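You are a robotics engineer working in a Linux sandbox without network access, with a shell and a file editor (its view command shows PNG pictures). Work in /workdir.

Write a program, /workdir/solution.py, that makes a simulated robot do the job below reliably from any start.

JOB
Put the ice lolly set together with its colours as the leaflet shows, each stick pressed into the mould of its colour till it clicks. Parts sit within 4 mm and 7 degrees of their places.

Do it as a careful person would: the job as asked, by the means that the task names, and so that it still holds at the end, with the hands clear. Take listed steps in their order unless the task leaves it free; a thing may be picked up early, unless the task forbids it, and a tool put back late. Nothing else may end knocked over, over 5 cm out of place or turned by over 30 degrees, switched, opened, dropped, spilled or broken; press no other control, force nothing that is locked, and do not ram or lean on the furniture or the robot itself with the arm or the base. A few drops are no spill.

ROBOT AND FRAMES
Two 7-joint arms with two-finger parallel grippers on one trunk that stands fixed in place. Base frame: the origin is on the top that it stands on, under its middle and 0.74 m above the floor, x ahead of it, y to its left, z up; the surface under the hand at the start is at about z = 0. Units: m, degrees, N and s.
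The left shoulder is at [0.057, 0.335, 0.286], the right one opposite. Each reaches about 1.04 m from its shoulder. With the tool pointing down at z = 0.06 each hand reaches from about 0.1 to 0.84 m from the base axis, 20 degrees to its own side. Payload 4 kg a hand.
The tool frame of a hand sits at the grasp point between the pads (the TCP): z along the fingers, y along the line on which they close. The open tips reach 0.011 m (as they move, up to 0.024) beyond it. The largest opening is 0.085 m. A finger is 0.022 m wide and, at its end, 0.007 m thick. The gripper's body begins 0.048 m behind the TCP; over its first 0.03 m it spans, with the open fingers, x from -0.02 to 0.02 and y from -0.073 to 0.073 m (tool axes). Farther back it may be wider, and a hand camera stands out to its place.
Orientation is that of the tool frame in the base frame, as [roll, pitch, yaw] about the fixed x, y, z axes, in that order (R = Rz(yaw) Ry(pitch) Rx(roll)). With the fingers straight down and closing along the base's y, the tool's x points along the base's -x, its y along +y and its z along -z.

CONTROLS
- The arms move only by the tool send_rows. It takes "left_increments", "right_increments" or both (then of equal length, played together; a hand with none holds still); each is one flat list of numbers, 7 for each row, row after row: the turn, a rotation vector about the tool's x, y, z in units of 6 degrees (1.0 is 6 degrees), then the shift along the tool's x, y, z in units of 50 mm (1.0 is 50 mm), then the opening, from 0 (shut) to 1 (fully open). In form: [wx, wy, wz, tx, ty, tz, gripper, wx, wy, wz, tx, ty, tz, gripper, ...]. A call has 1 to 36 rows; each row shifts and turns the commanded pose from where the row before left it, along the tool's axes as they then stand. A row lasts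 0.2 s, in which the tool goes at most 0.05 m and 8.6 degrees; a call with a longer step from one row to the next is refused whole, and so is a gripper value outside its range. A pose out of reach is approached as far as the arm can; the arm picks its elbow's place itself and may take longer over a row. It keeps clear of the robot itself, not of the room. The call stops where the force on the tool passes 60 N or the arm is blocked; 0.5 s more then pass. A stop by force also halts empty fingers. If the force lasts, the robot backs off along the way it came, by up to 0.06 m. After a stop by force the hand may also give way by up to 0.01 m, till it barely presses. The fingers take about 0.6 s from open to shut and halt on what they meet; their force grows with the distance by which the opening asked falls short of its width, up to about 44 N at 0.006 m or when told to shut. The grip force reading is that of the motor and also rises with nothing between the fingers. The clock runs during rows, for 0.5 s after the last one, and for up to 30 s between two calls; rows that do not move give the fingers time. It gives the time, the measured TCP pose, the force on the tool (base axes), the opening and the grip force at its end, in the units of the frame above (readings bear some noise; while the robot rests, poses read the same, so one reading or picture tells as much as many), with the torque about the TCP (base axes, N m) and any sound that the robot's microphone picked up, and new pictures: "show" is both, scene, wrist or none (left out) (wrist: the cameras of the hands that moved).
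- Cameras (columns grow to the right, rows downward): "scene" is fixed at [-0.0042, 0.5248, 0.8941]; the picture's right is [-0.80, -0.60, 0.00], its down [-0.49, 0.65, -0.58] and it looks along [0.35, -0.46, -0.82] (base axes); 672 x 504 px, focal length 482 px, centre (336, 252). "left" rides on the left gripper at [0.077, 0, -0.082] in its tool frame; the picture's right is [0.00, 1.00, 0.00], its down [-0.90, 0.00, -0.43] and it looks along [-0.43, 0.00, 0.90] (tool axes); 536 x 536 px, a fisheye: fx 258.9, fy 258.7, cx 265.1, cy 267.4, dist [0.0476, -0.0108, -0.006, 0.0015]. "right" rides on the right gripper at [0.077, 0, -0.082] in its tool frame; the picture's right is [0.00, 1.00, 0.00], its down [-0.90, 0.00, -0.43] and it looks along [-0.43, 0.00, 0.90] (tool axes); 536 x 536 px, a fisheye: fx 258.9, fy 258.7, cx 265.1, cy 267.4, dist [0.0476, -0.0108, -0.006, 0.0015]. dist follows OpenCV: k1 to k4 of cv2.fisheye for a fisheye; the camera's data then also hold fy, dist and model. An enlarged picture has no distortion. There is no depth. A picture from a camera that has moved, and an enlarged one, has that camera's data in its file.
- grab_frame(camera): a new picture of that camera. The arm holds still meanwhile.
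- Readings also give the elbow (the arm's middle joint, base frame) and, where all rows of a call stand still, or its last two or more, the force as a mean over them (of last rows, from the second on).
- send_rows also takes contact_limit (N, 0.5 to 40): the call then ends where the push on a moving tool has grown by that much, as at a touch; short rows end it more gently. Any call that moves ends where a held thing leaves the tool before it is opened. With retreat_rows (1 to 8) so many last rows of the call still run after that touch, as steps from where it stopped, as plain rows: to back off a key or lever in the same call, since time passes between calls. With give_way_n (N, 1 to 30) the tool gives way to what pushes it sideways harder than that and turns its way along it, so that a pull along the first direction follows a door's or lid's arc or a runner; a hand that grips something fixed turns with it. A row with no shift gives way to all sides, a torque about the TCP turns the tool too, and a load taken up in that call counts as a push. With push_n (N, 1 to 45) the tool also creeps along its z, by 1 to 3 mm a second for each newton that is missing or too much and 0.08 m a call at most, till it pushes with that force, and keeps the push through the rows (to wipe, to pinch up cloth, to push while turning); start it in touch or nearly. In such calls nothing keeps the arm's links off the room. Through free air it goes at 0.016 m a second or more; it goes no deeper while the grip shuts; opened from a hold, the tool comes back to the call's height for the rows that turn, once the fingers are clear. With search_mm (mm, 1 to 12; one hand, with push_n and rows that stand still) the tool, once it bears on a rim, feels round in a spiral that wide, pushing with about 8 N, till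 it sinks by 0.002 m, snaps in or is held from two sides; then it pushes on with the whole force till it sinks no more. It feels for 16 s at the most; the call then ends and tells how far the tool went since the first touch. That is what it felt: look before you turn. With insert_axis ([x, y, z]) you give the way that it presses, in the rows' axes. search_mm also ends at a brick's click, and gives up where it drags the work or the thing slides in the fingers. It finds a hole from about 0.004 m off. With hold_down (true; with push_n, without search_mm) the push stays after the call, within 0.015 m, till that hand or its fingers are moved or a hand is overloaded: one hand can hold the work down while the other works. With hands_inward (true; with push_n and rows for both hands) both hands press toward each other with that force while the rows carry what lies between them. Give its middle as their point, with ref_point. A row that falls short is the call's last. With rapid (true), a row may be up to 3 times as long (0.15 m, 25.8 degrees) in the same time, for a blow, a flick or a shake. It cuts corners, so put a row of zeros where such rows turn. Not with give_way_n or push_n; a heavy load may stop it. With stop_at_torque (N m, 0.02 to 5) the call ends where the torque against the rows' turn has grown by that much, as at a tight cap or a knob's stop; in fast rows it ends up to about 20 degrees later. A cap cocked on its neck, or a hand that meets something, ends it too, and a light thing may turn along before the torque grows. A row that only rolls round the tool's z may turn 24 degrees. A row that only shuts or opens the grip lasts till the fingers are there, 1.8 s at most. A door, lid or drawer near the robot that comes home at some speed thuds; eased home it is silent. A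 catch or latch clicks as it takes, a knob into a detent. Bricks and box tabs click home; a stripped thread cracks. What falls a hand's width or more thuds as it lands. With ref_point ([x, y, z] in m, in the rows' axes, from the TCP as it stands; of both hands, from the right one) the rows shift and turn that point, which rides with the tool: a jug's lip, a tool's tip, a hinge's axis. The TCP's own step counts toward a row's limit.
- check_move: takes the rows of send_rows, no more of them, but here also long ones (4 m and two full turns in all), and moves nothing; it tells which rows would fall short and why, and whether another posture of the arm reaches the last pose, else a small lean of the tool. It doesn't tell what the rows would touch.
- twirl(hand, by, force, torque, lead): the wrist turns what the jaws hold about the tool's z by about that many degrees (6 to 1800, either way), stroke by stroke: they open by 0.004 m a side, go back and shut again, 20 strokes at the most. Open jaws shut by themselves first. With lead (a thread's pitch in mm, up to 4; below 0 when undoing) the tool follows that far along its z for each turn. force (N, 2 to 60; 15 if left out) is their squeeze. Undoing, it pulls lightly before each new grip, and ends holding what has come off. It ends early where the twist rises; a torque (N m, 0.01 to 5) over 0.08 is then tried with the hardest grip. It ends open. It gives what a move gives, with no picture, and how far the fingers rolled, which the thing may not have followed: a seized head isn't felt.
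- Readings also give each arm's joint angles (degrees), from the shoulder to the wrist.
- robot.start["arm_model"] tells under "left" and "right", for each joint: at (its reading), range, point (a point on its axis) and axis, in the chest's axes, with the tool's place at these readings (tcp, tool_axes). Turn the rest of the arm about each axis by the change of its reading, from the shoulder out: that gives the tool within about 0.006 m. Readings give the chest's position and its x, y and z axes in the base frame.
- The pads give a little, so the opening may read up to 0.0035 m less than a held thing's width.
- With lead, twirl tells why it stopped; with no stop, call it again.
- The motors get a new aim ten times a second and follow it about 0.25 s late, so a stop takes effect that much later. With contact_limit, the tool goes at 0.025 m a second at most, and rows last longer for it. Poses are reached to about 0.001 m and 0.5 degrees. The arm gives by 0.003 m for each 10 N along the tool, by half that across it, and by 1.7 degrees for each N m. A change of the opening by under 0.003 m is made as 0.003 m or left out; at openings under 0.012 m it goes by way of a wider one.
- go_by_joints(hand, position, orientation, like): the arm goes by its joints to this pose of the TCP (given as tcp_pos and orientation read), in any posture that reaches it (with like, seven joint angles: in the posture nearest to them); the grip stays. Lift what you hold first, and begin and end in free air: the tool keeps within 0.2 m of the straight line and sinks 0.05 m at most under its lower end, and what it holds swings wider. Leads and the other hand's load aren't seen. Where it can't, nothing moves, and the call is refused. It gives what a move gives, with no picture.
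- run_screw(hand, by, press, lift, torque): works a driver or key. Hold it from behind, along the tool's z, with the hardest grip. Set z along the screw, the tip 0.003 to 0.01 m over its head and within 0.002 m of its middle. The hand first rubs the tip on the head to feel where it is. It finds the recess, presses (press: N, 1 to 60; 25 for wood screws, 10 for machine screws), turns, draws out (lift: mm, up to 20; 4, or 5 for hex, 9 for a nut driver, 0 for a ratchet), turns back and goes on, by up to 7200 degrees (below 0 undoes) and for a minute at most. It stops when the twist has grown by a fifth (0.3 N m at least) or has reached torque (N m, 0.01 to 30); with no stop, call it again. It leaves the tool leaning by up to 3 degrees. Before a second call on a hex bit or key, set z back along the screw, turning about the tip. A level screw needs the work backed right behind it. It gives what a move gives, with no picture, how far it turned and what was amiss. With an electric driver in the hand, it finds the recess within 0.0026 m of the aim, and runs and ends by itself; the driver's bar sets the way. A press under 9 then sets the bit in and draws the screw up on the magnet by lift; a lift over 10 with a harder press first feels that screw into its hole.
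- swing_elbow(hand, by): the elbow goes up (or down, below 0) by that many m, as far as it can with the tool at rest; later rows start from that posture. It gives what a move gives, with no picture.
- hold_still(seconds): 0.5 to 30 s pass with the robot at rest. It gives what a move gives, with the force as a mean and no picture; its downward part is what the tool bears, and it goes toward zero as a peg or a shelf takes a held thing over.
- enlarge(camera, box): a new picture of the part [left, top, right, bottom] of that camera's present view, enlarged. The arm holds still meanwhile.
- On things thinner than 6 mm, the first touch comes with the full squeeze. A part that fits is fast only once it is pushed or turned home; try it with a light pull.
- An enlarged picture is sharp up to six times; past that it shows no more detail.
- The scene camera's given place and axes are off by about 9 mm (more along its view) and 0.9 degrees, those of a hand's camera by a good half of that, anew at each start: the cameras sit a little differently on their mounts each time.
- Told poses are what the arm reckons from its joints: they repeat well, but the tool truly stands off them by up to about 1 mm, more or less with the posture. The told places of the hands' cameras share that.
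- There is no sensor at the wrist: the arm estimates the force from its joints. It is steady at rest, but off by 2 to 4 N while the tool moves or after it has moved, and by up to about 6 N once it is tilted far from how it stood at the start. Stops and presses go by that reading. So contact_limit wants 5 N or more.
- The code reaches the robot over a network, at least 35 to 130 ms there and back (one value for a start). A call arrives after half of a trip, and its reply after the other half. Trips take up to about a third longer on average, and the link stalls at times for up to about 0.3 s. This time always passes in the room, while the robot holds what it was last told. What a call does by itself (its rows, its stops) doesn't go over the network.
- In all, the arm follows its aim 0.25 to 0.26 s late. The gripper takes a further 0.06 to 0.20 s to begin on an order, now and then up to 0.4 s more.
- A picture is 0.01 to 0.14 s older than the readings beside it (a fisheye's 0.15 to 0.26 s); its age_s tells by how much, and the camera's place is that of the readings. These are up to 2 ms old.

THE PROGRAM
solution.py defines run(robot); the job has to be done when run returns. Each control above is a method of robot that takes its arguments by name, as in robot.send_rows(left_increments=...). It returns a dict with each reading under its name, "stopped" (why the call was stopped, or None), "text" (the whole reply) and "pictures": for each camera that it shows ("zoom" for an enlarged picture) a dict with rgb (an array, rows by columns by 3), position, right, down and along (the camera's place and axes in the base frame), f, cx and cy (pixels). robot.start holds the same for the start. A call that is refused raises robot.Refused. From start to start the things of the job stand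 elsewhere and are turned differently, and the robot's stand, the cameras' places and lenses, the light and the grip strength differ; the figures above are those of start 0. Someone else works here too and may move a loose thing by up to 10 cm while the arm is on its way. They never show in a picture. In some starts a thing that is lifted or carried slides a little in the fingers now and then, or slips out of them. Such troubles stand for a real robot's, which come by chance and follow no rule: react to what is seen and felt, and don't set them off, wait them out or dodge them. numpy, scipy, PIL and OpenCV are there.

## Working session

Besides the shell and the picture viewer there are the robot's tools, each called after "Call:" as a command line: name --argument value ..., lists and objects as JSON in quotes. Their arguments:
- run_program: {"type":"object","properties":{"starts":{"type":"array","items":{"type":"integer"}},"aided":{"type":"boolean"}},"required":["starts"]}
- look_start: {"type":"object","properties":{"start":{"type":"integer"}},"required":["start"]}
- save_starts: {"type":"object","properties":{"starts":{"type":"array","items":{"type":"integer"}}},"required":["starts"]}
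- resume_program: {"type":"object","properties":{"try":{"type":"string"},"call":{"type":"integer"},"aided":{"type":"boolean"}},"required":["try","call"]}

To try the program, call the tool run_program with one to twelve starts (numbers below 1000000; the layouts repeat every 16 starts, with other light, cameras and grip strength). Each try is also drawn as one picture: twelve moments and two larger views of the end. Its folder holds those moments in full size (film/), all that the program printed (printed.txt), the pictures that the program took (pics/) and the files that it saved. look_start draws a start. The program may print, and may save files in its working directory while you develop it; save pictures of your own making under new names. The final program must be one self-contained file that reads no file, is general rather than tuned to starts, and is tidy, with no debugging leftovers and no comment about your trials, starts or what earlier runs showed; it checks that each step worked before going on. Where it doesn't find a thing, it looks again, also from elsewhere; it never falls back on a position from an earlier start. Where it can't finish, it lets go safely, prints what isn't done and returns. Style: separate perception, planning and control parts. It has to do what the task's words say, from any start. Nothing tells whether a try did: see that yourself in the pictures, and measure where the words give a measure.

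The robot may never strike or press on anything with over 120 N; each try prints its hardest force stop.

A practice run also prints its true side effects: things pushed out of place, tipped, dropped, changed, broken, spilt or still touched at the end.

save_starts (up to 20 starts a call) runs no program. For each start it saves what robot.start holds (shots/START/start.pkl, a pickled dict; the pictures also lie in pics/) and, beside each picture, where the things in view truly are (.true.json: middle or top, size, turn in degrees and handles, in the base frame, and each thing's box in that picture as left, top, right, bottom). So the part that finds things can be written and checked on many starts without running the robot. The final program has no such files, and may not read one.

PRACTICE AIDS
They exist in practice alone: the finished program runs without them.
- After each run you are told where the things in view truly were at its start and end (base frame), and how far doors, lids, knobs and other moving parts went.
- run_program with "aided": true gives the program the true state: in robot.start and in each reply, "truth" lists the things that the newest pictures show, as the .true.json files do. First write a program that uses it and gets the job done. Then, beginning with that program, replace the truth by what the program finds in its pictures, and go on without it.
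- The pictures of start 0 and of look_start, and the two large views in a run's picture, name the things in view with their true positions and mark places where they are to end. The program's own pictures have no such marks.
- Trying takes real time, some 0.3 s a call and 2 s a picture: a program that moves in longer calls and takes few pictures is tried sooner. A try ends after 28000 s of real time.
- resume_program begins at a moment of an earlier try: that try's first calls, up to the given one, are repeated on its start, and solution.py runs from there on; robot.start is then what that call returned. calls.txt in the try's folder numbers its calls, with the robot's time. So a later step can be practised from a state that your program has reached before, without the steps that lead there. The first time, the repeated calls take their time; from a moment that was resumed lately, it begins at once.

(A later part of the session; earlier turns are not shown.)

Call:
run_program --starts '[0,2]'

```text
start 0: the program ran to its end; ended at 1310 s after 790 calls; force stops 0; side effects: ly mould green is still touched; picture: runs/011_start0/film.png
truly, at the start (base frame, m): lolly stand base middle [0.321, 0.125, 0.008], turned -105.0 degrees; stand end middle [0.471, 0.056, 0.028], turned -3.0 degrees; stand end middle [0.471, 0.185, 0.028], turned 16.0 degrees; mould rack middle [0.32, -0.218, 0.014], turned -92.0 degrees; red lolly mould middle [0.274, 0.368, 0.04], turned -70.0 degrees; orange lolly mould middle [0.383, 0.509, 0.04], turned 22.0 degrees; yellow lolly mould middle [0.289, 0.492, 0.04], turned -119.0 degrees; green lolly mould middle [0.537, 0.265, 0.04], turned -167.0 degrees; blue lolly mould middle [0.467, 0.476, 0.04], turned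 -29.0 degrees; purple lolly mould middle [0.402, 0.385, 0.04], turned -117.0 degrees; red lolly stick middle [0.585, 0.101, 0.018], turned -147.0 degrees; orange lolly stick middle [0.205, -0.151, 0.018], turned -54.0 degrees; yellow lolly stick middle [0.443, -0.35, 0.018], turned -126.0 degrees; green lolly stick middle [0.504, -0.05, 0.018], turned -124.0 degrees; blue lolly stick middle [0.594, -0.303, 0.018], turned -159.0 degrees; purple lolly stick middle [0.591, -0.151, 0.018], turned 67.0 degrees
truly, at the end (base frame, m): lolly stand base middle [0.325, 0.135, 0.008], turned -103.0 degrees; stand end middle [0.299, 0.026, 0.033], turned 77.0 degrees; stand end middle [0.35, 0.244, 0.033], turned 77.0 degrees; mould rack middle [0.325, 0.136, 0.065], turned -103.0 degrees; red lolly mould middle [0.371, 0.193, 0.045], turned -103.0 degrees; orange lolly mould middle [0.355, 0.129, 0.045], turned 77.0 degrees; yellow lolly mould middle [0.34, 0.065, 0.045], turned 77.0 degrees; green lolly mould middle [0.211, 0.59, 0.357], turned -120.0 degrees; blue lolly mould middle [0.291, 0.144, 0.045], turned 77.0 degrees; purple lolly mould middle [0.402, 0.385, 0.04], turned -117.0 degrees; red lolly stick middle [0.585, 0.101, 0.018], turned -147.0 degrees; orange lolly stick middle [0.205, -0.151, 0.018], turned -54.0 degrees; yellow lolly stick middle [0.443, -0.35, 0.018], turned -126.0 degrees; green lolly stick middle [0.504, -0.05, 0.018], turned -124.0 degrees; blue lolly stick middle [0.594, -0.303, 0.018], turned -159.0 degrees; purple lolly stick middle [0.591, -0.151, 0.018], turned 67.0 degrees
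Trying again: the first end did not go home.
Trying again: the red mould did not go home.
Trying again: the red mould did not go home.
Trying again: the red mould did not go home.
Trying again: the red mould did not go home.
Trying again: the red mould did not go home.
Trying again: the red mould did not go home.
Trying again: the red mould does not sit in its place.
Trying again: the yellow mould did not go home.
Trying again: the blue mould did not go home.
Trying again: the green mould did not go home.
Trying again: the green mould did not go home.
Trying again: the green mould did not go home.
Trying again: the green mould did not go home.
Trying again: the green mould did not go home.
Trying again: the green mould did not go home.
Trying again: the green mould did not go home.
Trying again: the green mould did not go home.
Trying again: the green mould did not go home.
Trying again: the green mould did not go home.
Trying again: the green mould did not go home.
Trying again: the green mould did not go home.
Trying again: the green mould did not go home.
Trying again: the green mould did not go home.
Trying again: the green mould did not go home.
Giving up: the green mould keeps going wrong.
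Not done: green mould, purple mould, red stick, orange stick, yellow stick, green stick, blue stick, purple stick.

start 2: the program ran to its end; ended at 374 s after 205 calls; force stops 0; side effects: none; picture: runs/011_start2/film.png
truly, at the start (base frame, m): lolly stand base middle [0.311, 0.02, 0.008], turned -90.0 degrees; stand end middle [0.339, 0.327, 0.028], turned 132.0 degrees; stand end middle [0.537, 0.043, 0.028], turned 52.0 degrees; mould rack middle [0.254, -0.257, 0.014], turned 18.0 degrees; red lolly mould middle [0.156, 0.092, 0.04], turned 117.0 degrees; orange lolly mould middle [0.424, 0.367, 0.04], turned -5.0 degrees; yellow lolly mould middle [0.462, 0.091, 0.04], turned 99.0 degrees; green lolly mould middle [0.556, 0.15, 0.04], turned 142.0 degrees; blue lolly mould middle [0.59, -0.068, 0.04], turned -89.0 degrees; purple lolly mould middle [0.453, 0.313, 0.04], turned 81.0 degrees; red lolly stick middle [0.571, -0.278, 0.018], turned 130.0 degrees; orange lolly stick middle [0.593, -0.385, 0.018], turned -41.0 degrees; yellow lolly stick middle [0.58, -0.163, 0.018], turned -166.0 degrees; green lolly stick middle [0.437, -0.06, 0.018], turned -139.0 degrees; blue lolly stick middle [0.394, -0.407, 0.018], turned 124.0 degrees; purple lolly stick middle [0.441, -0.255, 0.052], turned -90.0 degrees
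truly, at the end (base frame, m): lolly stand base middle [0.307, 0.026, 0.008], turned -84.0 degrees; stand end middle [0.297, 0.137, 0.033], turned 96.0 degrees; stand end middle [0.293, -0.145, 0.008], turned 88.0 degrees; mould rack middle [0.254, -0.257, 0.014], turned 18.0 degrees; red lolly mould middle [0.156, 0.092, 0.04], turned 117.0 degrees; orange lolly mould middle [0.424, 0.367, 0.04], turned -5.0 degrees; yellow lolly mould middle [0.462, 0.091, 0.04], turned 99.0 degrees; green lolly mould middle [0.556, 0.15, 0.04], turned 142.0 degrees; blue lolly mould middle [0.59, -0.068, 0.04], turned -89.0 degrees; purple lolly mould middle [0.453, 0.313, 0.04], turned 81.0 degrees; red lolly stick middle [0.571, -0.278, 0.018], turned 130.0 degrees; orange lolly stick middle [0.593, -0.385, 0.018], turned -41.0 degrees; yellow lolly stick middle [0.58, -0.163, 0.018], turned -166.0 degrees; green lolly stick middle [0.437, -0.06, 0.018], turned -139.0 degrees; blue lolly stick middle [0.394, -0.407, 0.018], turned 124.0 degrees; purple lolly stick middle [0.441, -0.255, 0.052], turned -90.0 degrees
Trying again: the first end did not go home.
Trying again: the first end did not go home.
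Trying again: the first end did not go home.
Trying again: the first end did not go home.
Trying again: the first end cannot go in as it is held.
Trying again: the first end slipped out of the left hand.
Giving up: there is no way to bring the first end to its place.
Not done: rack, red mould, orange mould, yellow mould, green mould, blue mould, purple mould, red stick, orange stick, yellow stick, green stick, blue stick, purple stick, first end.
```

```bash
cd /workdir; sed -n 1,200p runs/011_start0/log.txt | cut -c1-210 | grep -v " best " | head -120; tail -1 runs/011_start0/log.txt
```

```text
   67   calibrated [array([ 0.2, -4.6, -1.4,  0.1, -0.2,  0.3]), array([ 2.1, -3.2,  4.6, -0. ,  0.1,  0.6])]
   67   calibrated [array([-0.7, -6.3, -2.8, -0.1, -0.2,  0.4]), array([ 1.4, -2.6,  3.4,  0. ,  0.2,  0.5])]
   67   calibrated [array([-0.7, -5.7, -3.3, -0.1, -0.2,  0.4]), array([ 1.3, -2.7,  3. , -0. ,  0.2,  0.6])]
   67   calibrated [array([-1.3, -4.9, -4.2, -0. , -0.1,  0.5]), array([ 1.7, -1.4,  1.3,  0. ,  0.1,  0.5])]
   67 LOCATE orange mould
   67 PLAN #26 first end ('1.1', 'right p0 lean0 pen0', None, 'right p0 lean0 pen0') 0.2s
  105    refit first end v13 q0.79 n101 (470.0 184.6 -2.0|0.0 -0.0 15.9) shift [-0.6 -1.1 -2.   0.   0.  -0.2] 
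  106    refit first end v14 q0.85 n218 (470.2 184.1 -1.9|-0.0 0.0 15.9) shift [ 0.2 -0.5 -1.9 -0.   0.   0. ] 
  112    #37 send r {'contact_limit': 6.0} [470.2 184.5  44.4] F [0.4 0.  0.6] w38.4 
  115 PLAN #39 first end ('0.6', None, None, 'right p0 lean0 pen0') 0.1s
  118    held first end v15 q0.72 n132 (349.3 234.3 124.2|-0.2 -0.3 74.2) shift [-0.1 -0.4  1.4 -0.2 -0.1  0.7] 
  118    refit base v15 q0.91 n255 (320.9 125.5 -1.5|0.1 0.0 -105.0) shift [ 0.3 -0.9 -1.6  0.   0.  -0. ] 
  122    held first end v16 q0.69 n140 (350.1 234.2 40.1|0.1 -0.4 75.1) shift [ 0.9  0.1 -0.4 -0.5 -0.1  0.1] 
  122    refit base v16 q0.92 n269 (321.2 125.8 -2.1|0.3 0.2 -105.0) shift [ 0.3  0.3 -2.1  0.1 -0.3  0. ] 
  125    held first end v17 q0.72 n142 (342.8 236.0 29.1|9.0 0.7 74.9) shift [-0.   0.1 -4.9  0.4  9.3  0.1] 
  125    refit base v17 q0.91 n227 (321.5 124.8 -2.0|0.1 0.2 -105.0) shift [ 0.3 -1.  -2.   0.1 -0.2  0. ] 
  129   insert (349.8 232.9 18.4|-0.4 -0.2 75.1) goal (350.5 233.0 5.0|0.0 0.0 75.0)
  131    #56 send r {'contact_limit': 6.0} [351.1 232.9  55.8] F [-0.4 -0.2  2.9] w16.0 stopped in row 4 (right hand): the force on the tool changed by as much as was asked; the commanded pose now l
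  148    #57 send r {'push_n': 10, 'search_mm': 4} [347.6 237.8  54.9] F [-2.8 -0.5  5.1] w16.0 
  148       time_s: 147.7 / left_tcp_pos: [0.2102, 0.5901, 0.3996] / left_orientation: [-180.0, 0.1, 60.0] / left_contact_force: [1.3, -0.8, -0.1] / left_mean force: [1.27, -0.65, -0.07] / left_wrist_torque: [0
  149    #58 send r {'contact_limit': 6.0} [348.6 237.3  55.3] F [-2.5 -1.1  2. ] w16.0 stopped in row 3 (right hand): the force on the tool changed by as much as was asked; the commanded pose now l
  149   inserted False [-3.3  4.3  7.9]
  152 PRINT Trying again: the first end did not go home.
  152 PLAN #59 first end ('1.2', None, None, 'right p0 lean9 pen0') 0.1s
  153    held first end v18 q0.67 n127 (359.2 231.0 120.7|-8.9 0.3 75.6) shift [-0.5 -0.2 -1.1  0.1 -8.8 -0.6] 
  153    refit base v18 q0.92 n298 (324.1 127.1 -2.1|0.0 0.1 -103.2) shift [ 2.6  2.3 -2.1  0.1 -0.   1.7] 
  157    held first end v19 q0.67 n138 (350.5 236.6 39.7|0.1 -0.2 76.9) shift [-0.3  0.1 -6.3 -0.2  0.1 -0.3] 
  157    refit base v19 q0.93 n270 (324.5 127.2 -2.5|0.2 0.2 -103.1) shift [ 0.4 -0.  -2.5  0.2 -0.2  0.1] 
  160    held first end v20 q0.80 n140 (349.6 236.7 23.1|0.2 0.6 76.0) shift [-0.1  0.2 -6.4  0.7  0.1  0.5] 
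  160    refit base v20 q0.85 n185 (325.9 128.1 -0.7|0.0 -0.0 -103.1) shift [ 1.4  1.  -0.7 -0.  -0.   0. ] 
  164   insert (351.2 236.8 18.3|0.2 -0.0 77.1) goal (351.3 237.2 5.0|0.0 0.0 76.9)
  165    #76 send r {'contact_limit': 6.0} [351.4 236.7  58. ] F [-0.5  0.1  0.7] w16.0 stopped in row 4 (right hand): the force on the tool changed by as much as was asked; the commanded pose now l
  168    #77 send r {'push_n': 10, 'search_mm': 4} [351.  236.8  49.2] F [-1.5  0.8 -0.6] w16.0 stopped in row 2 (right hand): it sank and bears again, or is held from two sides; the commanded pose is now t
  168       time_s: 168.2 / left_tcp_pos: [0.2101, 0.5901, 0.3996] / left_orientation: [-180.0, 0.1, 60.0] / left_contact_force: [1.3, -0.6, -0.1] / left_mean force: [1.34, -0.55, -0.15] / left_wrist_torque: [0
  169    #78 send r {'contact_limit': 6.0} [351.1 236.9  49.2] F [-2.  -0.3  2.5] w16.0 
  169   inserted True [ 0.3 -0.7 -2.2]
  172    seated first end v21 q0.72 n103 (347.1 236.7 5.8|-0.6 -1.6 -103.7) shift [-3.7  0.3  0.8 -1.4  0.9 -0.6] 
  172 PLAN #81 second end ('0.8', 'right p0 lean0 pen0', None, 'right p0 lean0 pen0') 0.2s
  177    refit second end v22 q0.79 n101 (469.4 55.9 -1.7|0.0 0.0 -3.2) shift [-0.9 -0.9 -1.7  0.   0.  -0.3] 
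  178    refit second end v23 q0.75 n218 (469.8 55.7 -1.8|0.0 0.0 -3.2) shift [ 0.3 -0.2 -1.8  0.   0.   0. ] 
  182    #90 send r {'contact_limit': 6.0} [469.7  55.7  44.9] F [-0.6  0.1 -0.6] w37.5 
  185 PLAN #92 second end ('0.5', None, None, 'right p0 lean0 pen0') 0.1s
  190    held second end v24 q0.65 n126 (299.9 17.9 124.2|0.1 0.4 76.9) shift [ 0.1 -0.6  1.1  0.4  0.1  0. ] 
  190    refit base v24 q0.90 n214 (324.2 126.6 -1.0|0.1 -0.1 -103.4) shift [-1.7 -1.5 -1.  -0.1 -0.1 -0.3] 
  194    held second end v25 q0.66 n124 (298.0 16.6 39.0|-0.8 0.4 76.9) shift [ 0.4 -0.2  0.3  0.2 11.4 -0.1] 
  194    refit base v25 q0.91 n239 (324.6 126.3 -1.3|0.2 0.0 -103.4) shift [ 0.3 -0.3 -1.3 -0.  -0.2  0.1] 
  197    held second end v26 q0.75 n124 (298.4 17.6 23.7|0.8 -0.4 76.5) shift [ 0.2 -0.  -0.5 -0.5  0.4  0.4] 
  197    refit base v26 q0.88 n221 (324.7 126.5 -1.6|0.2 -0.0 -103.4) shift [ 0.1  0.2 -1.6 -0.1 -0.2 -0. ] 
  201   insert (298.6 17.8 18.6|0.4 -0.1 76.5) goal (298.8 17.5 5.0|0.0 0.0 76.6)
  202    #109 send r {'contact_limit': 6.0} [299.   18.1  50.1] F [-0.9 -1.   1.8] w16.0 stopped in row 5 (right hand): the force on the tool changed by as much as was asked; the commanded pose now l
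  202   inserted True [-0.3  0.  -2.6]
  205    seated second end v27 q0.61 n102 (295.9 17.8 5.4|-0.8 0.6 -101.7) shift [-2.6 -0.1  0.4  0.8  0.6  1.7] 
  205 PLAN #112 rack ('1.0', 'left p0 lean0 pen0', None, 'left p0 lean0 pen0') 0.0s
  220    refit rack v28 q0.87 n482 (320.0 -216.6 -0.3|0.1 0.1 88.0) shift [ 0.2  0.4 -0.3 -0.1  0.1  0.1] 
  222    refit rack v29 q0.90 n1008 (320.0 -216.5 -0.1|0.0 0.1 88.0) shift [ 0.   0.1 -0.1 -0.1  0.  -0. ] 
  227    #126 send l {'contact_limit': 6.0} [ 319.4 -216.3   31.4] F [ 1.3  0.5 -0.7] w33.6 
  230 PLAN #128 rack ('0.4', None, None, 'left p0 lean0 pen0') 0.0s
  235    held rack v30 q0.86 n539 (322.6 127.2 170.0|0.2 0.1 76.6) shift [-0.3  1.7  0.5 -0.  -0.1  0.1] 
  235    refit base v30 q0.00 n98 (323.9 128.5 -0.3|-0.0 0.1 -103.2) shift [-0.8  2.  -0.3  0.  -0.   0.2] 
  239    held rack v31 q0.86 n538 (325.1 126.1 86.7|-0.4 -0.1 76.6) shift [ 0.1 -0.2 -0.4  0.1 -0.2 -0.1] 
  239    refit base v31 q0.84 n107 (325.5 125.8 0.6|0.0 0.1 -103.3) shift [ 0.7 -0.7  0.6  0.1 -0.   0. ] 
  242    held rack v32 q0.87 n519 (325.2 125.6 69.3|-0.3 -0.1 76.5) shift [-0.   0.3 -0.4 -0.1  0.   0.1] 
  242    refit base v32 q0.82 n102 (323.3 126.4 0.7|0.0 0.0 -103.3) shift [-2.1  0.5  0.7  0.  -0.  -0. ] 
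  246   insert (324.0 125.9 63.7|-0.0 0.2 76.5) goal (323.3 126.4 50.0|0.0 0.0 76.7)
  247    #146 send l {'contact_limit': 6.0} [325.  125.7  92.3] F [ 1.9 -0.4 -1.2] w12.0 stopped in row 3 (left hand): the force on the tool changed by as much as was asked; the commanded pose now li
  253    #147 send l {'push_n': 10, 'search_mm': 4} [326.1 127.5  82.1] F [-0.3  0.1  0.7] w12.0 stopped in row 2 (left hand): it sank and bears again, or is held from two sides; the commanded pose is now th
  253       time_s: 253.1 / left_tcp_pos: [0.3261, 0.1275, 0.0821] / left_orientation: [-179.8, 2.3, -103.0] / left_contact_force: [-0.3, 0.1, 0.7] / left_mean force: [0.07, 0.43, 5.85] / left_wrist_torque: [0.
  254    #148 send l {'contact_limit': 6.0} [326.  127.5  82.1] F [-0.5  0.   0.4] w12.0 stopped in row 2 (left hand): the force on the tool changed by as much as was asked; the commanded pose now li
  254   inserted True [1.8 2.5 0.7]
  256    seated rack v33 q0.82 n478 (325.1 128.2 50.6|-0.2 -0.0 -103.2) shift [1.8 1.9 0.6 0.  0.2 0.2] 
  256 PLAN #151 orange mould ('1.5', 'left p1 lean0 pen0', None, 'left p1 lean0 pen0') 0.1s
  263    refit orange mould v34 q0.75 n135 (382.0 511.1 -1.3|0.2 -0.0 22.2) shift [-0.4  1.  -1.3  0.2  0.  -0.1] 
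  266    refit orange mould v35 q0.79 n300 (382.0 510.9 -1.7|0.2 -0.1 21.8) shift [-0.  -0.2 -1.7  0.2  0.  -0.3] 
  270    #163 send l {'contact_limit': 6.0} [381.9 510.7  81. ] F [ 1.4  0.  -0.2] w67.5 
  273 PLAN #165 orange mould ('0.7', None, None, 'left p1 lean0 pen0') 0.1s
  282    held orange mould v36 q0.61 n197 (347.5 120.8 122.8|4.8 0.9 76.6) shift [-1.4 -1.1  2.2 -0.9 -4.6 -0.2] 
  282    refit rack v36 q0.87 n348 (325.5 128.1 50.5|0.0 0.0 -103.1) shift [ 2.2  1.7  0.5 -0.  -0.   0.3] 
  287    held orange mould v37 q0.67 n201 (365.2 120.4 79.2|-4.9 -1.2 76.4) shift [ 0.2  0.5  0.2  1.  -7.2  0.2] 
  287    refit rack v37 q0.87 n310 (324.6 127.3 51.3|0.0 -0.0 -103.1) shift [-1.  -0.9  1.3 -0.  -0.  -0.1] 
  290    held orange mould v38 q0.67 n196 (355.7 119.3 61.2|-0.2 0.1 76.8) shift [-1.1 -0.4 -4.3 -0.2  0.2  0. ] 
  290    refit rack v38 q0.88 n356 (325.5 127.7 50.4|0.1 0.0 -103.2) shift [ 0.9  0.4  0.4  0.  -0.1 -0.1] 
  291   insert (358.1 120.0 57.1|-0.2 0.1 76.8) goal (357.6 120.2 5.0|0.0 0.0 76.8)
  295    #181 send l {'contact_limit': 6.0} [358.5 119.2  88.4] F [-1.5  0.9  1.9] w45.6 
  295   inserted True [-0.8  0.4 -3.6]
  297    seated orange mould v39 q0.69 n112 (355.3 123.0 5.5|-1.7 1.1 -103.9) shift [-0.9  1.3  0.5  1.5  1.3 -0.7] 
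  297 PLAN #184 red mould ('2.2', 'right p0 lean15 pen0', None, 'right p0 lean15 pen0') 0.1s
  310    refit red mould v40 q0.75 n120 (273.2 367.8 -1.6|-0.0 0.0 109.6) shift [-1.  -1.3 -1.6 -0.  -0.  -1.2] 
  314    refit red mould v41 q0.84 n265 (273.6 368.2 -1.1|-0.0 0.0 109.7) shift [ 0.4  0.3 -1.1  0.  -0.   0.1] 
  319    #199 send r {'contact_limit': 6.0} [274.5 363.9  83.2] F [ 0.8 -1.2  0.8] w47.6 
  322 PLAN #201 red mould ('1.2', None, None, 'right p0 lean15 pen0') 0.1s
  324    held red mould v42 q0.68 n158 (372.7 178.7 123.4|-2.2 2.8 76.4) shift [-1.6 -1.7  1.4 -2.  -2.7 -0.1] 
  324    refit rack v42 q0.78 n221 (323.2 129.1 50.9|0.0 -0.1 -103.1) shift [-2.2  1.4  0.9 -0.1  0.   0.1] 
  328    held red mould v43 q0.73 n158 (370.2 185.2 77.0|-0.1 0.4 77.0) shift [-0.5 -0.   0.9 -0.7 -0.4 -0.2] 
  328    refit rack v43 q0.77 n212 (323.5 127.0 50.1|-0.0 0.0 -103.2) shift [ 0.2 -2.1  0.1  0.   0.  -0.1] 
  332    held red mould v44 q0.74 n158 (370.5 184.2 61.1|0.3 -0.0 77.2) shift [-0.2 -0.1 -0.  -0.1  0.2 -0.1] 
  332    refit rack v44 q0.82 n206 (323.0 126.9 50.1|-0.0 0.0 -103.4) shift [-0.5 -0.   0.1  0.   0.  -0.2] 
  335   insert (370.8 183.7 56.9|-0.1 -0.3 76.7) goal (370.3 183.5 5.0|0.0 0.0 76.6)
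  336    #218 send r {'contact_limit': 6.0} [371.6 180.4 138.1] F [-0.9 -0.3  2. ] w25.5 stopped in row 4 (right hand): the force on the tool changed by as much as was asked; the commanded pose now l
  353    #219 send r {'push_n': 10, 'search_mm': 4} [369.1 180.2 137.5] F [ 0.7 -5.   7.6] w25.5 
  353       time_s: 353.4 / left_tcp_pos: [0.2097, 0.5898, 0.4001] / left_orientation: [179.8, -0.1, 59.7] / left_contact_force: [1.2, 0.0, 0.2] / left_mean force: [1.17, -0.05, 0.23] / left_wrist_torque: [0.13
  354    #220 send r {'contact_limit': 6.0} [368.6 180.5 137.5] F [-1.8 -0.9  2.2] w25.5 stopped in row 3 (right hand): the force on the tool changed by as much as was asked; the commanded pose now l
  354   inserted False [-0.6  1.6 45.3]
  357 PRINT Trying again: the red mould did not go home.
  357 PLAN #221 red mould ('1.2', None, None, 'right p0 lean18 pen0') 0.1s
  358    held red mould v45 q0.70 n158 (370.3 184.4 125.4|0.1 -0.1 76.6) shift [ 0.4 -0.1 -0.3  0.   0.2 -0. ] 
  358    refit rack v45 q0.87 n209 (323.3 129.1 50.2|-0.0 0.0 -103.0) shift [0.4 2.2 0.2 0.  0.  0.3] 
  361    held red mould v46 q0.70 n158 (369.8 185.5 77.7|0.2 0.3 76.9) shift [-0.2 -0.1  0.5 -0.  -0.1  0.1] 
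  361    refit rack v46 q0.82 n225 (323.0 129.0 50.0|-0.0 0.1 -103.1) shift [-0.3 -0.2 -0.   0.1  0.  -0.1] 
  365    held red mould v47 q0.72 n157 (369.6 184.4 61.7|0.7 0.1 77.2) shift [-0.1  0.5  0.3  0.1 -0.1 -0.2] 
  365    refit rack v47 q0.83 n213 (322.5 129.0 50.2|-0.0 0.0 -103.0) shift [-0.5  0.1  0.2  0.   0.   0. ] 
  368   insert (370.1 186.3 56.5|-0.2 -0.1 77.1) goal (369.5 185.9 5.0|0.0 0.0 77.0)
  370    #238 send r {'contact_limit': 6.0} [369.8 182.6 138. ] F [-0.2 -0.5  0.5] w25.5 stopped in row 4 (right hand): the force on the tool changed by as much as was asked; the commanded pose now l
  387    #239 send r {'push_n': 10, 'search_mm': 4} [368.5 179.5 137.1] F [ 2.8 -1.4  5.8] w25.5 
  387       time_s: 386.6 / left_tcp_pos: [0.2097, 0.5898, 0.4001] / left_orientation: [179.8, -0.1, 59.7] / left_contact_force: [1.1, -0.1, 0.1] / left_mean force: [1.1, -0.05, 0.18] / left_wrist_torque: [0.14
  388    #240 send r {'contact_limit': 6.0} [368.5 180.4 137.4] F [-0.4 -1.5  1.7] w25.5 stopped in row 3 (right hand): the force on the tool changed by as much as was asked; the commanded pose now l
  388   inserted False [ 0.5 -0.2 44.8]
  390 PRINT Trying again: the red mould did not go home.
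  390 PLAN #241 red mould ('1.2', None, None, 'right p0 lean18 pen0') 0.1s
  391    held red mould v48 q0.67 n158 (368.6 186.9 125.2|0.3 -0.4 76.6) shift [-0.2 -0.5 -0.1 -0.1  0.3  0.2] 
  391    refit rack v48 q0.84 n210 (322.7 129.1 50.2|-0.0 0.0 -103.1) shift [ 0.2  0.   0.2  0.   0.  -0.1] 
 1310 END real 1006 cpu 83
```

```bash
cd /workdir; ls; wc -l src/*.py dev/*.py
```

```text
dev
pics
runs
shots
solution.py
src
start0
view
   175 src/p1_geometry.py
   181 src/p2_models.py
   501 src/p3_perception.py
    75 src/p4a_kin.py
   305 src/p4b_plan.py
   136 src/p5_control.py
   318 src/p6_job.py
     5 dev/build.py
    41 dev/colstat.py
    94 dev/dbg.py
    52 dev/explib.py
   122 dev/geofit.py
    26 dev/geofit2.py
    28 dev/geofit3.py
    19 dev/geofit4.py
    42 dev/lib.py
    14 dev/mont.py
    22 dev/x_survey.py
  2156 total
```

```bash
cd /workdir; cat src/p1_geometry.py src/p2_models.py
```

```text
"""Puts the ice lolly set together as its leaflet shows.

Perception fits models of the parts to the hand cameras' pictures, planning picks hands, grips
and paths that clear everything that was seen, control drives the arms, and the job ties them
together: it looks before each grip and each fitting, and checks each step before the next.
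Lengths are in metres, angles in degrees, poses are 4 x 4 matrices in the base frame.
"""
import functools
import itertools
import math
from collections import namedtuple

import cv2
import numpy as np
from scipy.spatial import Delaunay
from scipy.spatial.distance import cdist
from scipy.spatial.transform import Rotation

# ======================================================================================
# Geometry
# ======================================================================================


def moved(x=0.0, y=0.0, z=0.0):
    pose = np.eye(4)
    pose[:3, 3] = x, y, z
    return pose


def turned(axis, degrees):
    pose = np.eye(4)
    i, j = {'x': (1, 2), 'y': (2, 0), 'z': (0, 1)}[axis]
    cos, sin = math.cos(math.radians(degrees)), math.sin(math.radians(degrees))
    pose[i, i], pose[i, j], pose[j, i], pose[j, j] = cos, -sin, sin, cos
    return pose


def twist(step):
    """The pose of a shift (first three numbers) and a rotation vector in radians (last three)."""
    pose = moved(*step[:3])
    pose[:3, :3] = cv2.Rodrigues(np.array(step[3:], float))[0]
    return pose


def framed(position, z_axis, y_axis):
    """The pose at a position with the given z axis, and its y axis nearest to the given one."""
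    z_axis = unit(np.array(z_axis, float))
    y_axis = unit(y_axis - z_axis * np.dot(y_axis, z_axis))
    pose = moved(*position)
    pose[:3, :3] = np.column_stack([np.cross(y_axis, z_axis), y_axis, z_axis])
    return pose


def inverse(pose):
    return np.linalg.inv(pose)


def apply(pose, points):
    return np.asarray(points) @ pose[:3, :3].T + pose[:3, 3]


def length(vectors):
    return np.sqrt(np.einsum('...i,...i', vectors, vectors))


def unit(vectors):
    return vectors / np.maximum(length(vectors), 1e-12)[..., None]


def wrapped(degrees):
    return (degrees + 180.0) % 360.0 - 180.0


def heading(pose):
    return math.degrees(math.atan2(pose[1, 0], pose[0, 0]))


def levelled(pose):
    """The nearest pose that stands upright on the table."""
    return moved(*pose[:2, 3]) @ turned('z', heading(pose))


def nearest_twin(pose, other):
    """The pose of a symmetric part, or the same half a turn round, whichever is nearer to another."""
    return pose if pose[:3, 0] @ other[:3, 0] >= 0 else pose @ HALF_TURN


def rotation_vector(pose):
    return Rotation.from_matrix(pose[:3, :3]).as_rotvec()


def difference(first, second):
    """The distance and the angle between two poses."""
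    step = inverse(first) @ second
    return length(step[:3, 3]), math.degrees(length(rotation_vector(step)))


def angle_between(first, second):
    return np.degrees(np.arccos(np.clip((unit(first) * unit(second)).sum(-1), -1.0, 1.0)))


UP = np.array([0.0, 0.0, 1.0])
HALF_TURN = turned('z', 180)
POINTING_DOWN = turned('y', 180)
CORNERS = np.array(list(itertools.product((-1.0, 1.0), repeat=3)))


class Boxes:
    """A set of oriented boxes."""

    def __init__(self, poses=(), halves=()):
        self.poses = np.reshape(poses, (-1, 4, 4))
        self.halves = np.reshape(halves, (-1, 3))

    def __add__(self, other):
        return Boxes(np.concatenate([self.poses, other.poses]),
                     np.concatenate([self.halves, other.halves]))

    def placed(self, pose):
        return Boxes(pose @ self.poses, self.halves)

    def corners(self):
        return [apply(pose, CORNERS * half) for pose, half in zip(self.poses, self.halves)]

    def local(self, points):
        """Each point in the axes of each box."""
        axes = self.poses[:, :3, :3]
        turned_points = points @ axes.transpose(1, 0, 2).reshape(3, -1)
        return (turned_points.reshape(*points.shape[:-1], len(axes), 3)
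                - np.einsum('kj,kji->ki', self.poses[:, :3, 3], axes))

    def distances(self, points):
        """The distance of each point to each box."""
        return length(np.maximum(np.abs(self.local(points)) - self.halves, 0.0))

    def lowest(self, poses):
        """The height of the lowest corner, with the boxes carried to each of the poses."""
        rows = np.einsum('mj,nji->mni', poses[:, 2], self.poses)
        return (rows[..., 3] - (np.abs(rows[..., :3]) * self.halves).sum(-1)).min(1)

    def clearance(self, poses, others, enough=0.03):
        """The least gap to the other boxes (at most `enough`), when carried to each pose."""
        gaps = np.full(len(poses), enough)
        if not len(others.poses):
            return gaps
        carried = poses[:, None] @ self.poses
        rough = others.distances(carried[..., :3, 3]) - length(self.halves)[:, None]
        at, mine, theirs = np.nonzero(rough < enough)
        np.minimum.at(gaps, at, separation(carried[at, mine], self.halves[mine],
                                           others.poses[theirs], others.halves[theirs]))
        return gaps


def box(xs, ys, zs):
    """One box between the given bounds."""
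    bounds = np.array([xs, ys, zs], float)
    return Boxes(moved(*bounds.mean(1)), np.abs(bounds[:, 1] - bounds[:, 0]) / 2)


def separation(poses_a, a, poses_b, b):
    """The gaps between pairs of boxes along their best separating axis; negative in overlap."""
    rot = np.einsum('pji,pjk->pik', poses_a[:, :3, :3], poses_b[:, :3, :3])
    way = np.einsum('pji,pj->pi', poses_a[:, :3, :3], poses_b[:, :3, 3] - poses_a[:, :3, 3])
    mag = np.abs(rot)
    faces_a = np.abs(way) - a - np.einsum('pik,pk->pi', mag, b)
    faces_b = np.abs(np.einsum('pik,pi->pk', rot, way)) - b - np.einsum('pik,pi->pk', mag, a)
    nxt, prv = [1, 2, 0], [2, 0, 1]
    edges = (np.abs(way[:, prv, None] * rot[:, nxt] - way[:, nxt, None] * rot[:, prv])
             - a[:, nxt, None] * mag[:, prv] - a[:, prv, None] * mag[:, nxt]
             - b[:, None, nxt] * mag[:, :, prv] - b[:, None, prv] * mag[:, :, nxt])
    sine = np.sqrt(np.maximum(1.0 - rot ** 2, 1e-9))
    edges = np.where(sine > 0.05, edges / sine, -1.0).reshape(-1, 9)
    return np.concatenate([faces_a, faces_b, edges], axis=1).max(1)




# ======================================================================================
# Models of the parts and of the robot
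# ======================================================================================

# Where a part can be pinched: the middle of the pads, the line on which they close, the width
# there, how far the finger tips may pass that middle, how much less it is liked, and by which
# angles the pads may stand askew.
Pinch = namedtuple('Pinch', 'point axis width depths penalty skews', defaults=[(0,)])
X_AXIS, Y_AXIS, Z_AXIS = np.eye(3)


def ring(size_x, size_y, radius, z, x=0.0, y=0.0):
    """The outline of a level rounded rectangle, anticlockwise."""
    angles = np.radians(np.add.outer([0, 90, 180, 270], [0, 30, 60, 90]))
    sides = np.array([[1, 1], [-1, 1], [-1, -1], [1, -1]])
    centres = sides * [size_x / 2 - radius, size_y / 2 - radius] + [x, y]
    flat = centres[:, None] + radius * np.stack([np.cos(angles), np.sin(angles)], axis=-1)
    return np.column_stack([flat.reshape(-1, 2), np.full(16, z)])


def slab(size_x, size_y, radius, bottom, top, x=0.0, y=0.0):
    return np.vstack([ring(size_x, size_y, radius, z, x, y) for z in (bottom, top)])


def bounding(hulls):
    return sum((box(*np.column_stack([hull.min(0), hull.max(0)])) for hull in hulls), Boxes())


def grating(size_x, size_y, top, hole_x, hole_y, pitch_x, pitch_y):
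    """The boxes of a plate with two rows of three holes, and the rims of those holes."""
    xs, ys = (-pitch_x, 0, pitch_x), (-pitch_y, pitch_y)

    def bars(size, hole, middles):
        return np.reshape([-size / 2, *np.add.outer(middles, (-hole / 2, hole / 2)).ravel(), size / 2], (-1, 2))

    boxes = ([box(bar, (-size_y / 2, size_y / 2), (0, top)) for bar in bars(size_x, hole_x, xs)]
             + [box((-size_x / 2, size_x / 2), bar, (0, top)) for bar in bars(size_y, hole_y, ys)])
    return sum(boxes, Boxes()), [ring(hole_x, hole_y, .003, top, x, y) for x in xs for y in ys]


class Kind:
    """The shape of a part: convex hulls, the rims of its openings, and how it can lie."""

    def __init__(self, name, hulls, core, cell, *, boxes=None, rims=(), rests=(np.eye(4),),
                 pinches=(), backing=Boxes()):
        self.name, self.hulls, self.rims, self.pinches = name, hulls, rims, pinches
        self.core, self.cell = np.array(core), cell
        self.solid = boxes or bounding(hulls)
        self.boxes = self.solid + backing
        self.points = np.vstack(hulls)
        self.radius = length(self.points - self.core).max()
        self.rests = [moved(z=-apply(rest, self.points)[:, 2].min()) @ rest for rest in rests]

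    def at_rest(self, pose):
        """The way of lying on the table that a pose is close to, or None."""
        for rest in (rest @ twin for rest in self.rests for twin in (np.eye(4), HALF_TURN)):
            lying = turned('z', heading(pose @ inverse(rest))) @ rest
            offset = apply(pose, self.core) - apply(lying, self.core)
            if angle_between(pose[2, :3], rest[2, :3]) < 7 and abs(offset[2]) < .0045:
                return moved(*offset[:2]) @ lying
        return None


END_X, PEG_Y, FLOOR_Z, END_HEIGHT = 0.112, 0.03, 0.005, 0.045
MOULD_X, MOULD_Y, MOULD_HEIGHT = 0.066, 0.033, 0.08

BASE_HALF = (box((-.131, .131), (.061, .064), (0, .01)) + box((.128, .131), (-.064, .064), (0, .01))
             + box((END_X - .0116, END_X + .0116), (-.0486, .0486), (0, .015)))
BASE = Kind(
    'base', [slab(.262, .128, .007, 0, .010)]
    + [slab(.0232, .0972, .0003, FLOOR_Z, .015, x) for x in (-END_X, END_X)], (0, 0, .005), .008,
    boxes=box((-.131, .131), (-.064, .064), (0, FLOOR_Z)) + BASE_HALF + BASE_HALF.placed(HALF_TURN),
    rims=[ring(.0172, .0912, .0003, .015, x) for x in (-END_X, END_X)])

END = Kind(
    'end', [slab(.016, .09, .0005, 0, END_HEIGHT)]
    + [np.vstack([slab(.008, .008, .004, END_HEIGHT, .053, 0, y),
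                  ring(.0055, .0055, .00275, .056, 0, y)]) for y in (-PEG_Y, PEG_Y)],
    (0, 0, .03), .004, rests=[np.eye(4), turned('y', 90), turned('x', 90)],
    pinches=[Pinch((0, 0, .033), X_AXIS, .016, [.011], 0)]
    + [Pinch((0, y, .033), X_AXIS, .016, [.011], 1.5) for y in (-.03, .03)]
    + [Pinch((0, y, .0225), Z_AXIS, END_HEIGHT, [.005], 1) for y in (-.011, .011)])

RACK_PLATE, RACK_WINDOWS = grating(.246, .112, .004, .045, .025, MOULD_X, MOULD_Y)
RACK = Kind(
    'rack', [slab(.246, .112, .0055, 0, .004), slab(.07, .012, .002, .004, .027)], (0, 0, .004), .006,
    boxes=RACK_PLATE + box((-.035, .035), (-.006, .006), (0, .027)), rims=RACK_WINDOWS,
    pinches=[Pinch((0, 0, .018), Y_AXIS, .012, [.010], 0)])

MOULD = Kind(
    'mould', [np.vstack([ring(.038, .018, .006, 0), ring(.046, .026, .007, MOULD_HEIGHT)])],
    (0, 0, .06), .004, rims=[ring(.042, .022, .005, MOULD_HEIGHT)],
    boxes=box((-.023, .023), (-.013, .013), (.04, .08)) + box((-.021, .021), (-.011, .011), (0, .04)),
    rests=[np.eye(4), turned('x', 87), turned('y', 87), turned('x', 180)],
    pinches=[Pinch((0, 0, .069), Y_AXIS, .0255, [.008], 0),
             Pinch((0, 0, .069), X_AXIS, .0455, [.008], .5),
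             Pinch((0, 0, .018), Y_AXIS, .021, [.008], 1),
             Pinch((0, 0, .018), X_AXIS, .041, [.007], 1)])

STICK = Kind(
    'stick', [np.vstack([slab(.026, .012, .0037, .004, .0335), ring(.022, .008, .002, .036)]),
              slab(.05, .03, .007, 0, .004), slab(.039, .019, .006, -.005, .001),
              slab(.011, .004, .001, -.056, 0)], (0, 0, .012), .004,
    rests=[turned('x', 106), turned('x', 77), turned('y', 110), turned('y', 71), np.eye(4),
           turned('x', 180)],
    pinches=[Pinch((0, 0, .020), Y_AXIS, .012, [.012], 0),
             Pinch((0, 0, .022), X_AXIS, .026, [.010], 1),
             Pinch((0, 0, -.036), X_AXIS, .011, [.009, .005], 0, (0, -14, 14, -24, 24)),
             Pinch((0, 0, -.048), X_AXIS, .011, [.009, .005], 1, (0, -14, 14, -24, 24)),
             Pinch((0, 0, -.036), Y_AXIS, .004, [.009, .005], 1),
             Pinch((0, 0, -.003), X_AXIS, .05, [.008], 3)]
    + [Pinch((x, 0, -.0005), Z_AXIS, .009, [.007, .003], 4) for x in (-.027, .027)])

BLOCK_BODY, BLOCK_HOLES = grating(.212, .108, .06, .04, .02, .072, .029)
BLOCK = Kind('draining block', [slab(.212, .108, .002, 0, .06)], (0, 0, .05), .008,
             boxes=BLOCK_BODY, rims=BLOCK_HOLES)

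# The leaflet's frame: at the middle of its lower edge, x to the reader's right, y away from them.
# It is a tent card with its back to the wall.
LEAFLET_WIDTH, LEAFLET_LENGTH, LEAFLET_LEAN = 0.42, 0.30, turned('x', -29.5)
LEAFLET_FACE = box((-LEAFLET_WIDTH / 2, LEAFLET_WIDTH / 2), (0, .002), (0, LEAFLET_LENGTH))
LEAFLET = Kind(
    'leaflet', LEAFLET_FACE.placed(LEAFLET_LEAN).corners(), apply(LEAFLET_LEAN, (0, 0, .04)), .016,
    boxes=LEAFLET_FACE.placed(LEAFLET_LEAN),
    backing=box((-.2, .2), (0, .07), (0, LEAFLET_LENGTH)).placed(LEAFLET_LEAN)
    + box((-.2, .2), (.08, .17), (0, .14)) + box((-2, 2), (.21, 1), (0, 2)))
# The middles of the six colour patches in its picture from above: back row first, from the left.
KEY_PATCHES = apply(LEAFLET_LEAN, [(x, 0, up) for up in (.0635, .028) for x in (.066, .1015, .137)])

# The arms' columns and the mast between them.
STAND = (box((.01, .11), (.28, .38), (0, .33)) + box((.01, .11), (-.38, -.28), (0, .33))
         + sum((box((-x, x), (-y, y), (0, .07)) for x, y in ((.05, .026), (.04, .04), (.026, .05))), Boxes())
         + box((-.12, .072), (-.028, .028), (.06, .097))
         + box((-.022, .022), (-.022, .022), (0, 1.2)).placed(moved(0, 0, .09) @ turned('y', -13)))
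CAMERA_PLACE = np.array([0.077, 0.0, -0.082])
WIDEST = 0.085


def finger_reach(width):
    """How far the finger tips stand beyond the TCP at an opening."""
    return math.sqrt(.05715 ** 2 - (width / 2 - .0049) ** 2) - .0329


def gripper(width):
    """The hand with its cameras, in the tool frame."""
    tip, half = finger_reach(width), width / 2
    finger = (box((-.011, .011), (half, half + .007), (tip - .038, tip))
              + box((-.011, .011), (half + .005, half + .013), (tip - .038, tip - .006))
              + box((-.016, .016), (half, half + .033), (tip - .058, tip - .038))
              + box((-.019, .019), (.01, .062 + .14 * width), (-.1, tip - .056)))
    return (finger + finger.placed(HALF_TURN) + box((-.02, .02), (-.042, .042), (-.1, -.048))
            + box((-.043, .043), (-.043, .043), (-.17, -.1))
            + box((.04, .1), (-.016, .016), (-.118, -.08))
            + box((-.056, -.03), (-.02, .02), (-.12, -.083))
            + box((0, .082), (-.046, .046), (-.168, -.14)))


class Thing:
    """A thing in the room. Its pose is None until it is found; its seat is relative to the base."""

    def __init__(self, kind, colour, name=None):
        self.kind, self.colour, self.name = kind, colour, name or f'{colour} {kind.name}'
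        self.pose, self.lost = None, True
        self.seat, self.seated = np.eye(4), False

    @property
    def core(self):
        return apply(self.pose, self.kind.core)

    def boxes(self):
        return Boxes() if self.pose is None else self.kind.boxes.placed(self.pose)


def boxes_of(things):
    return sum((thing.boxes() for thing in things), Boxes())


class Trouble(Exception):
    """A step that did not work out."""
```

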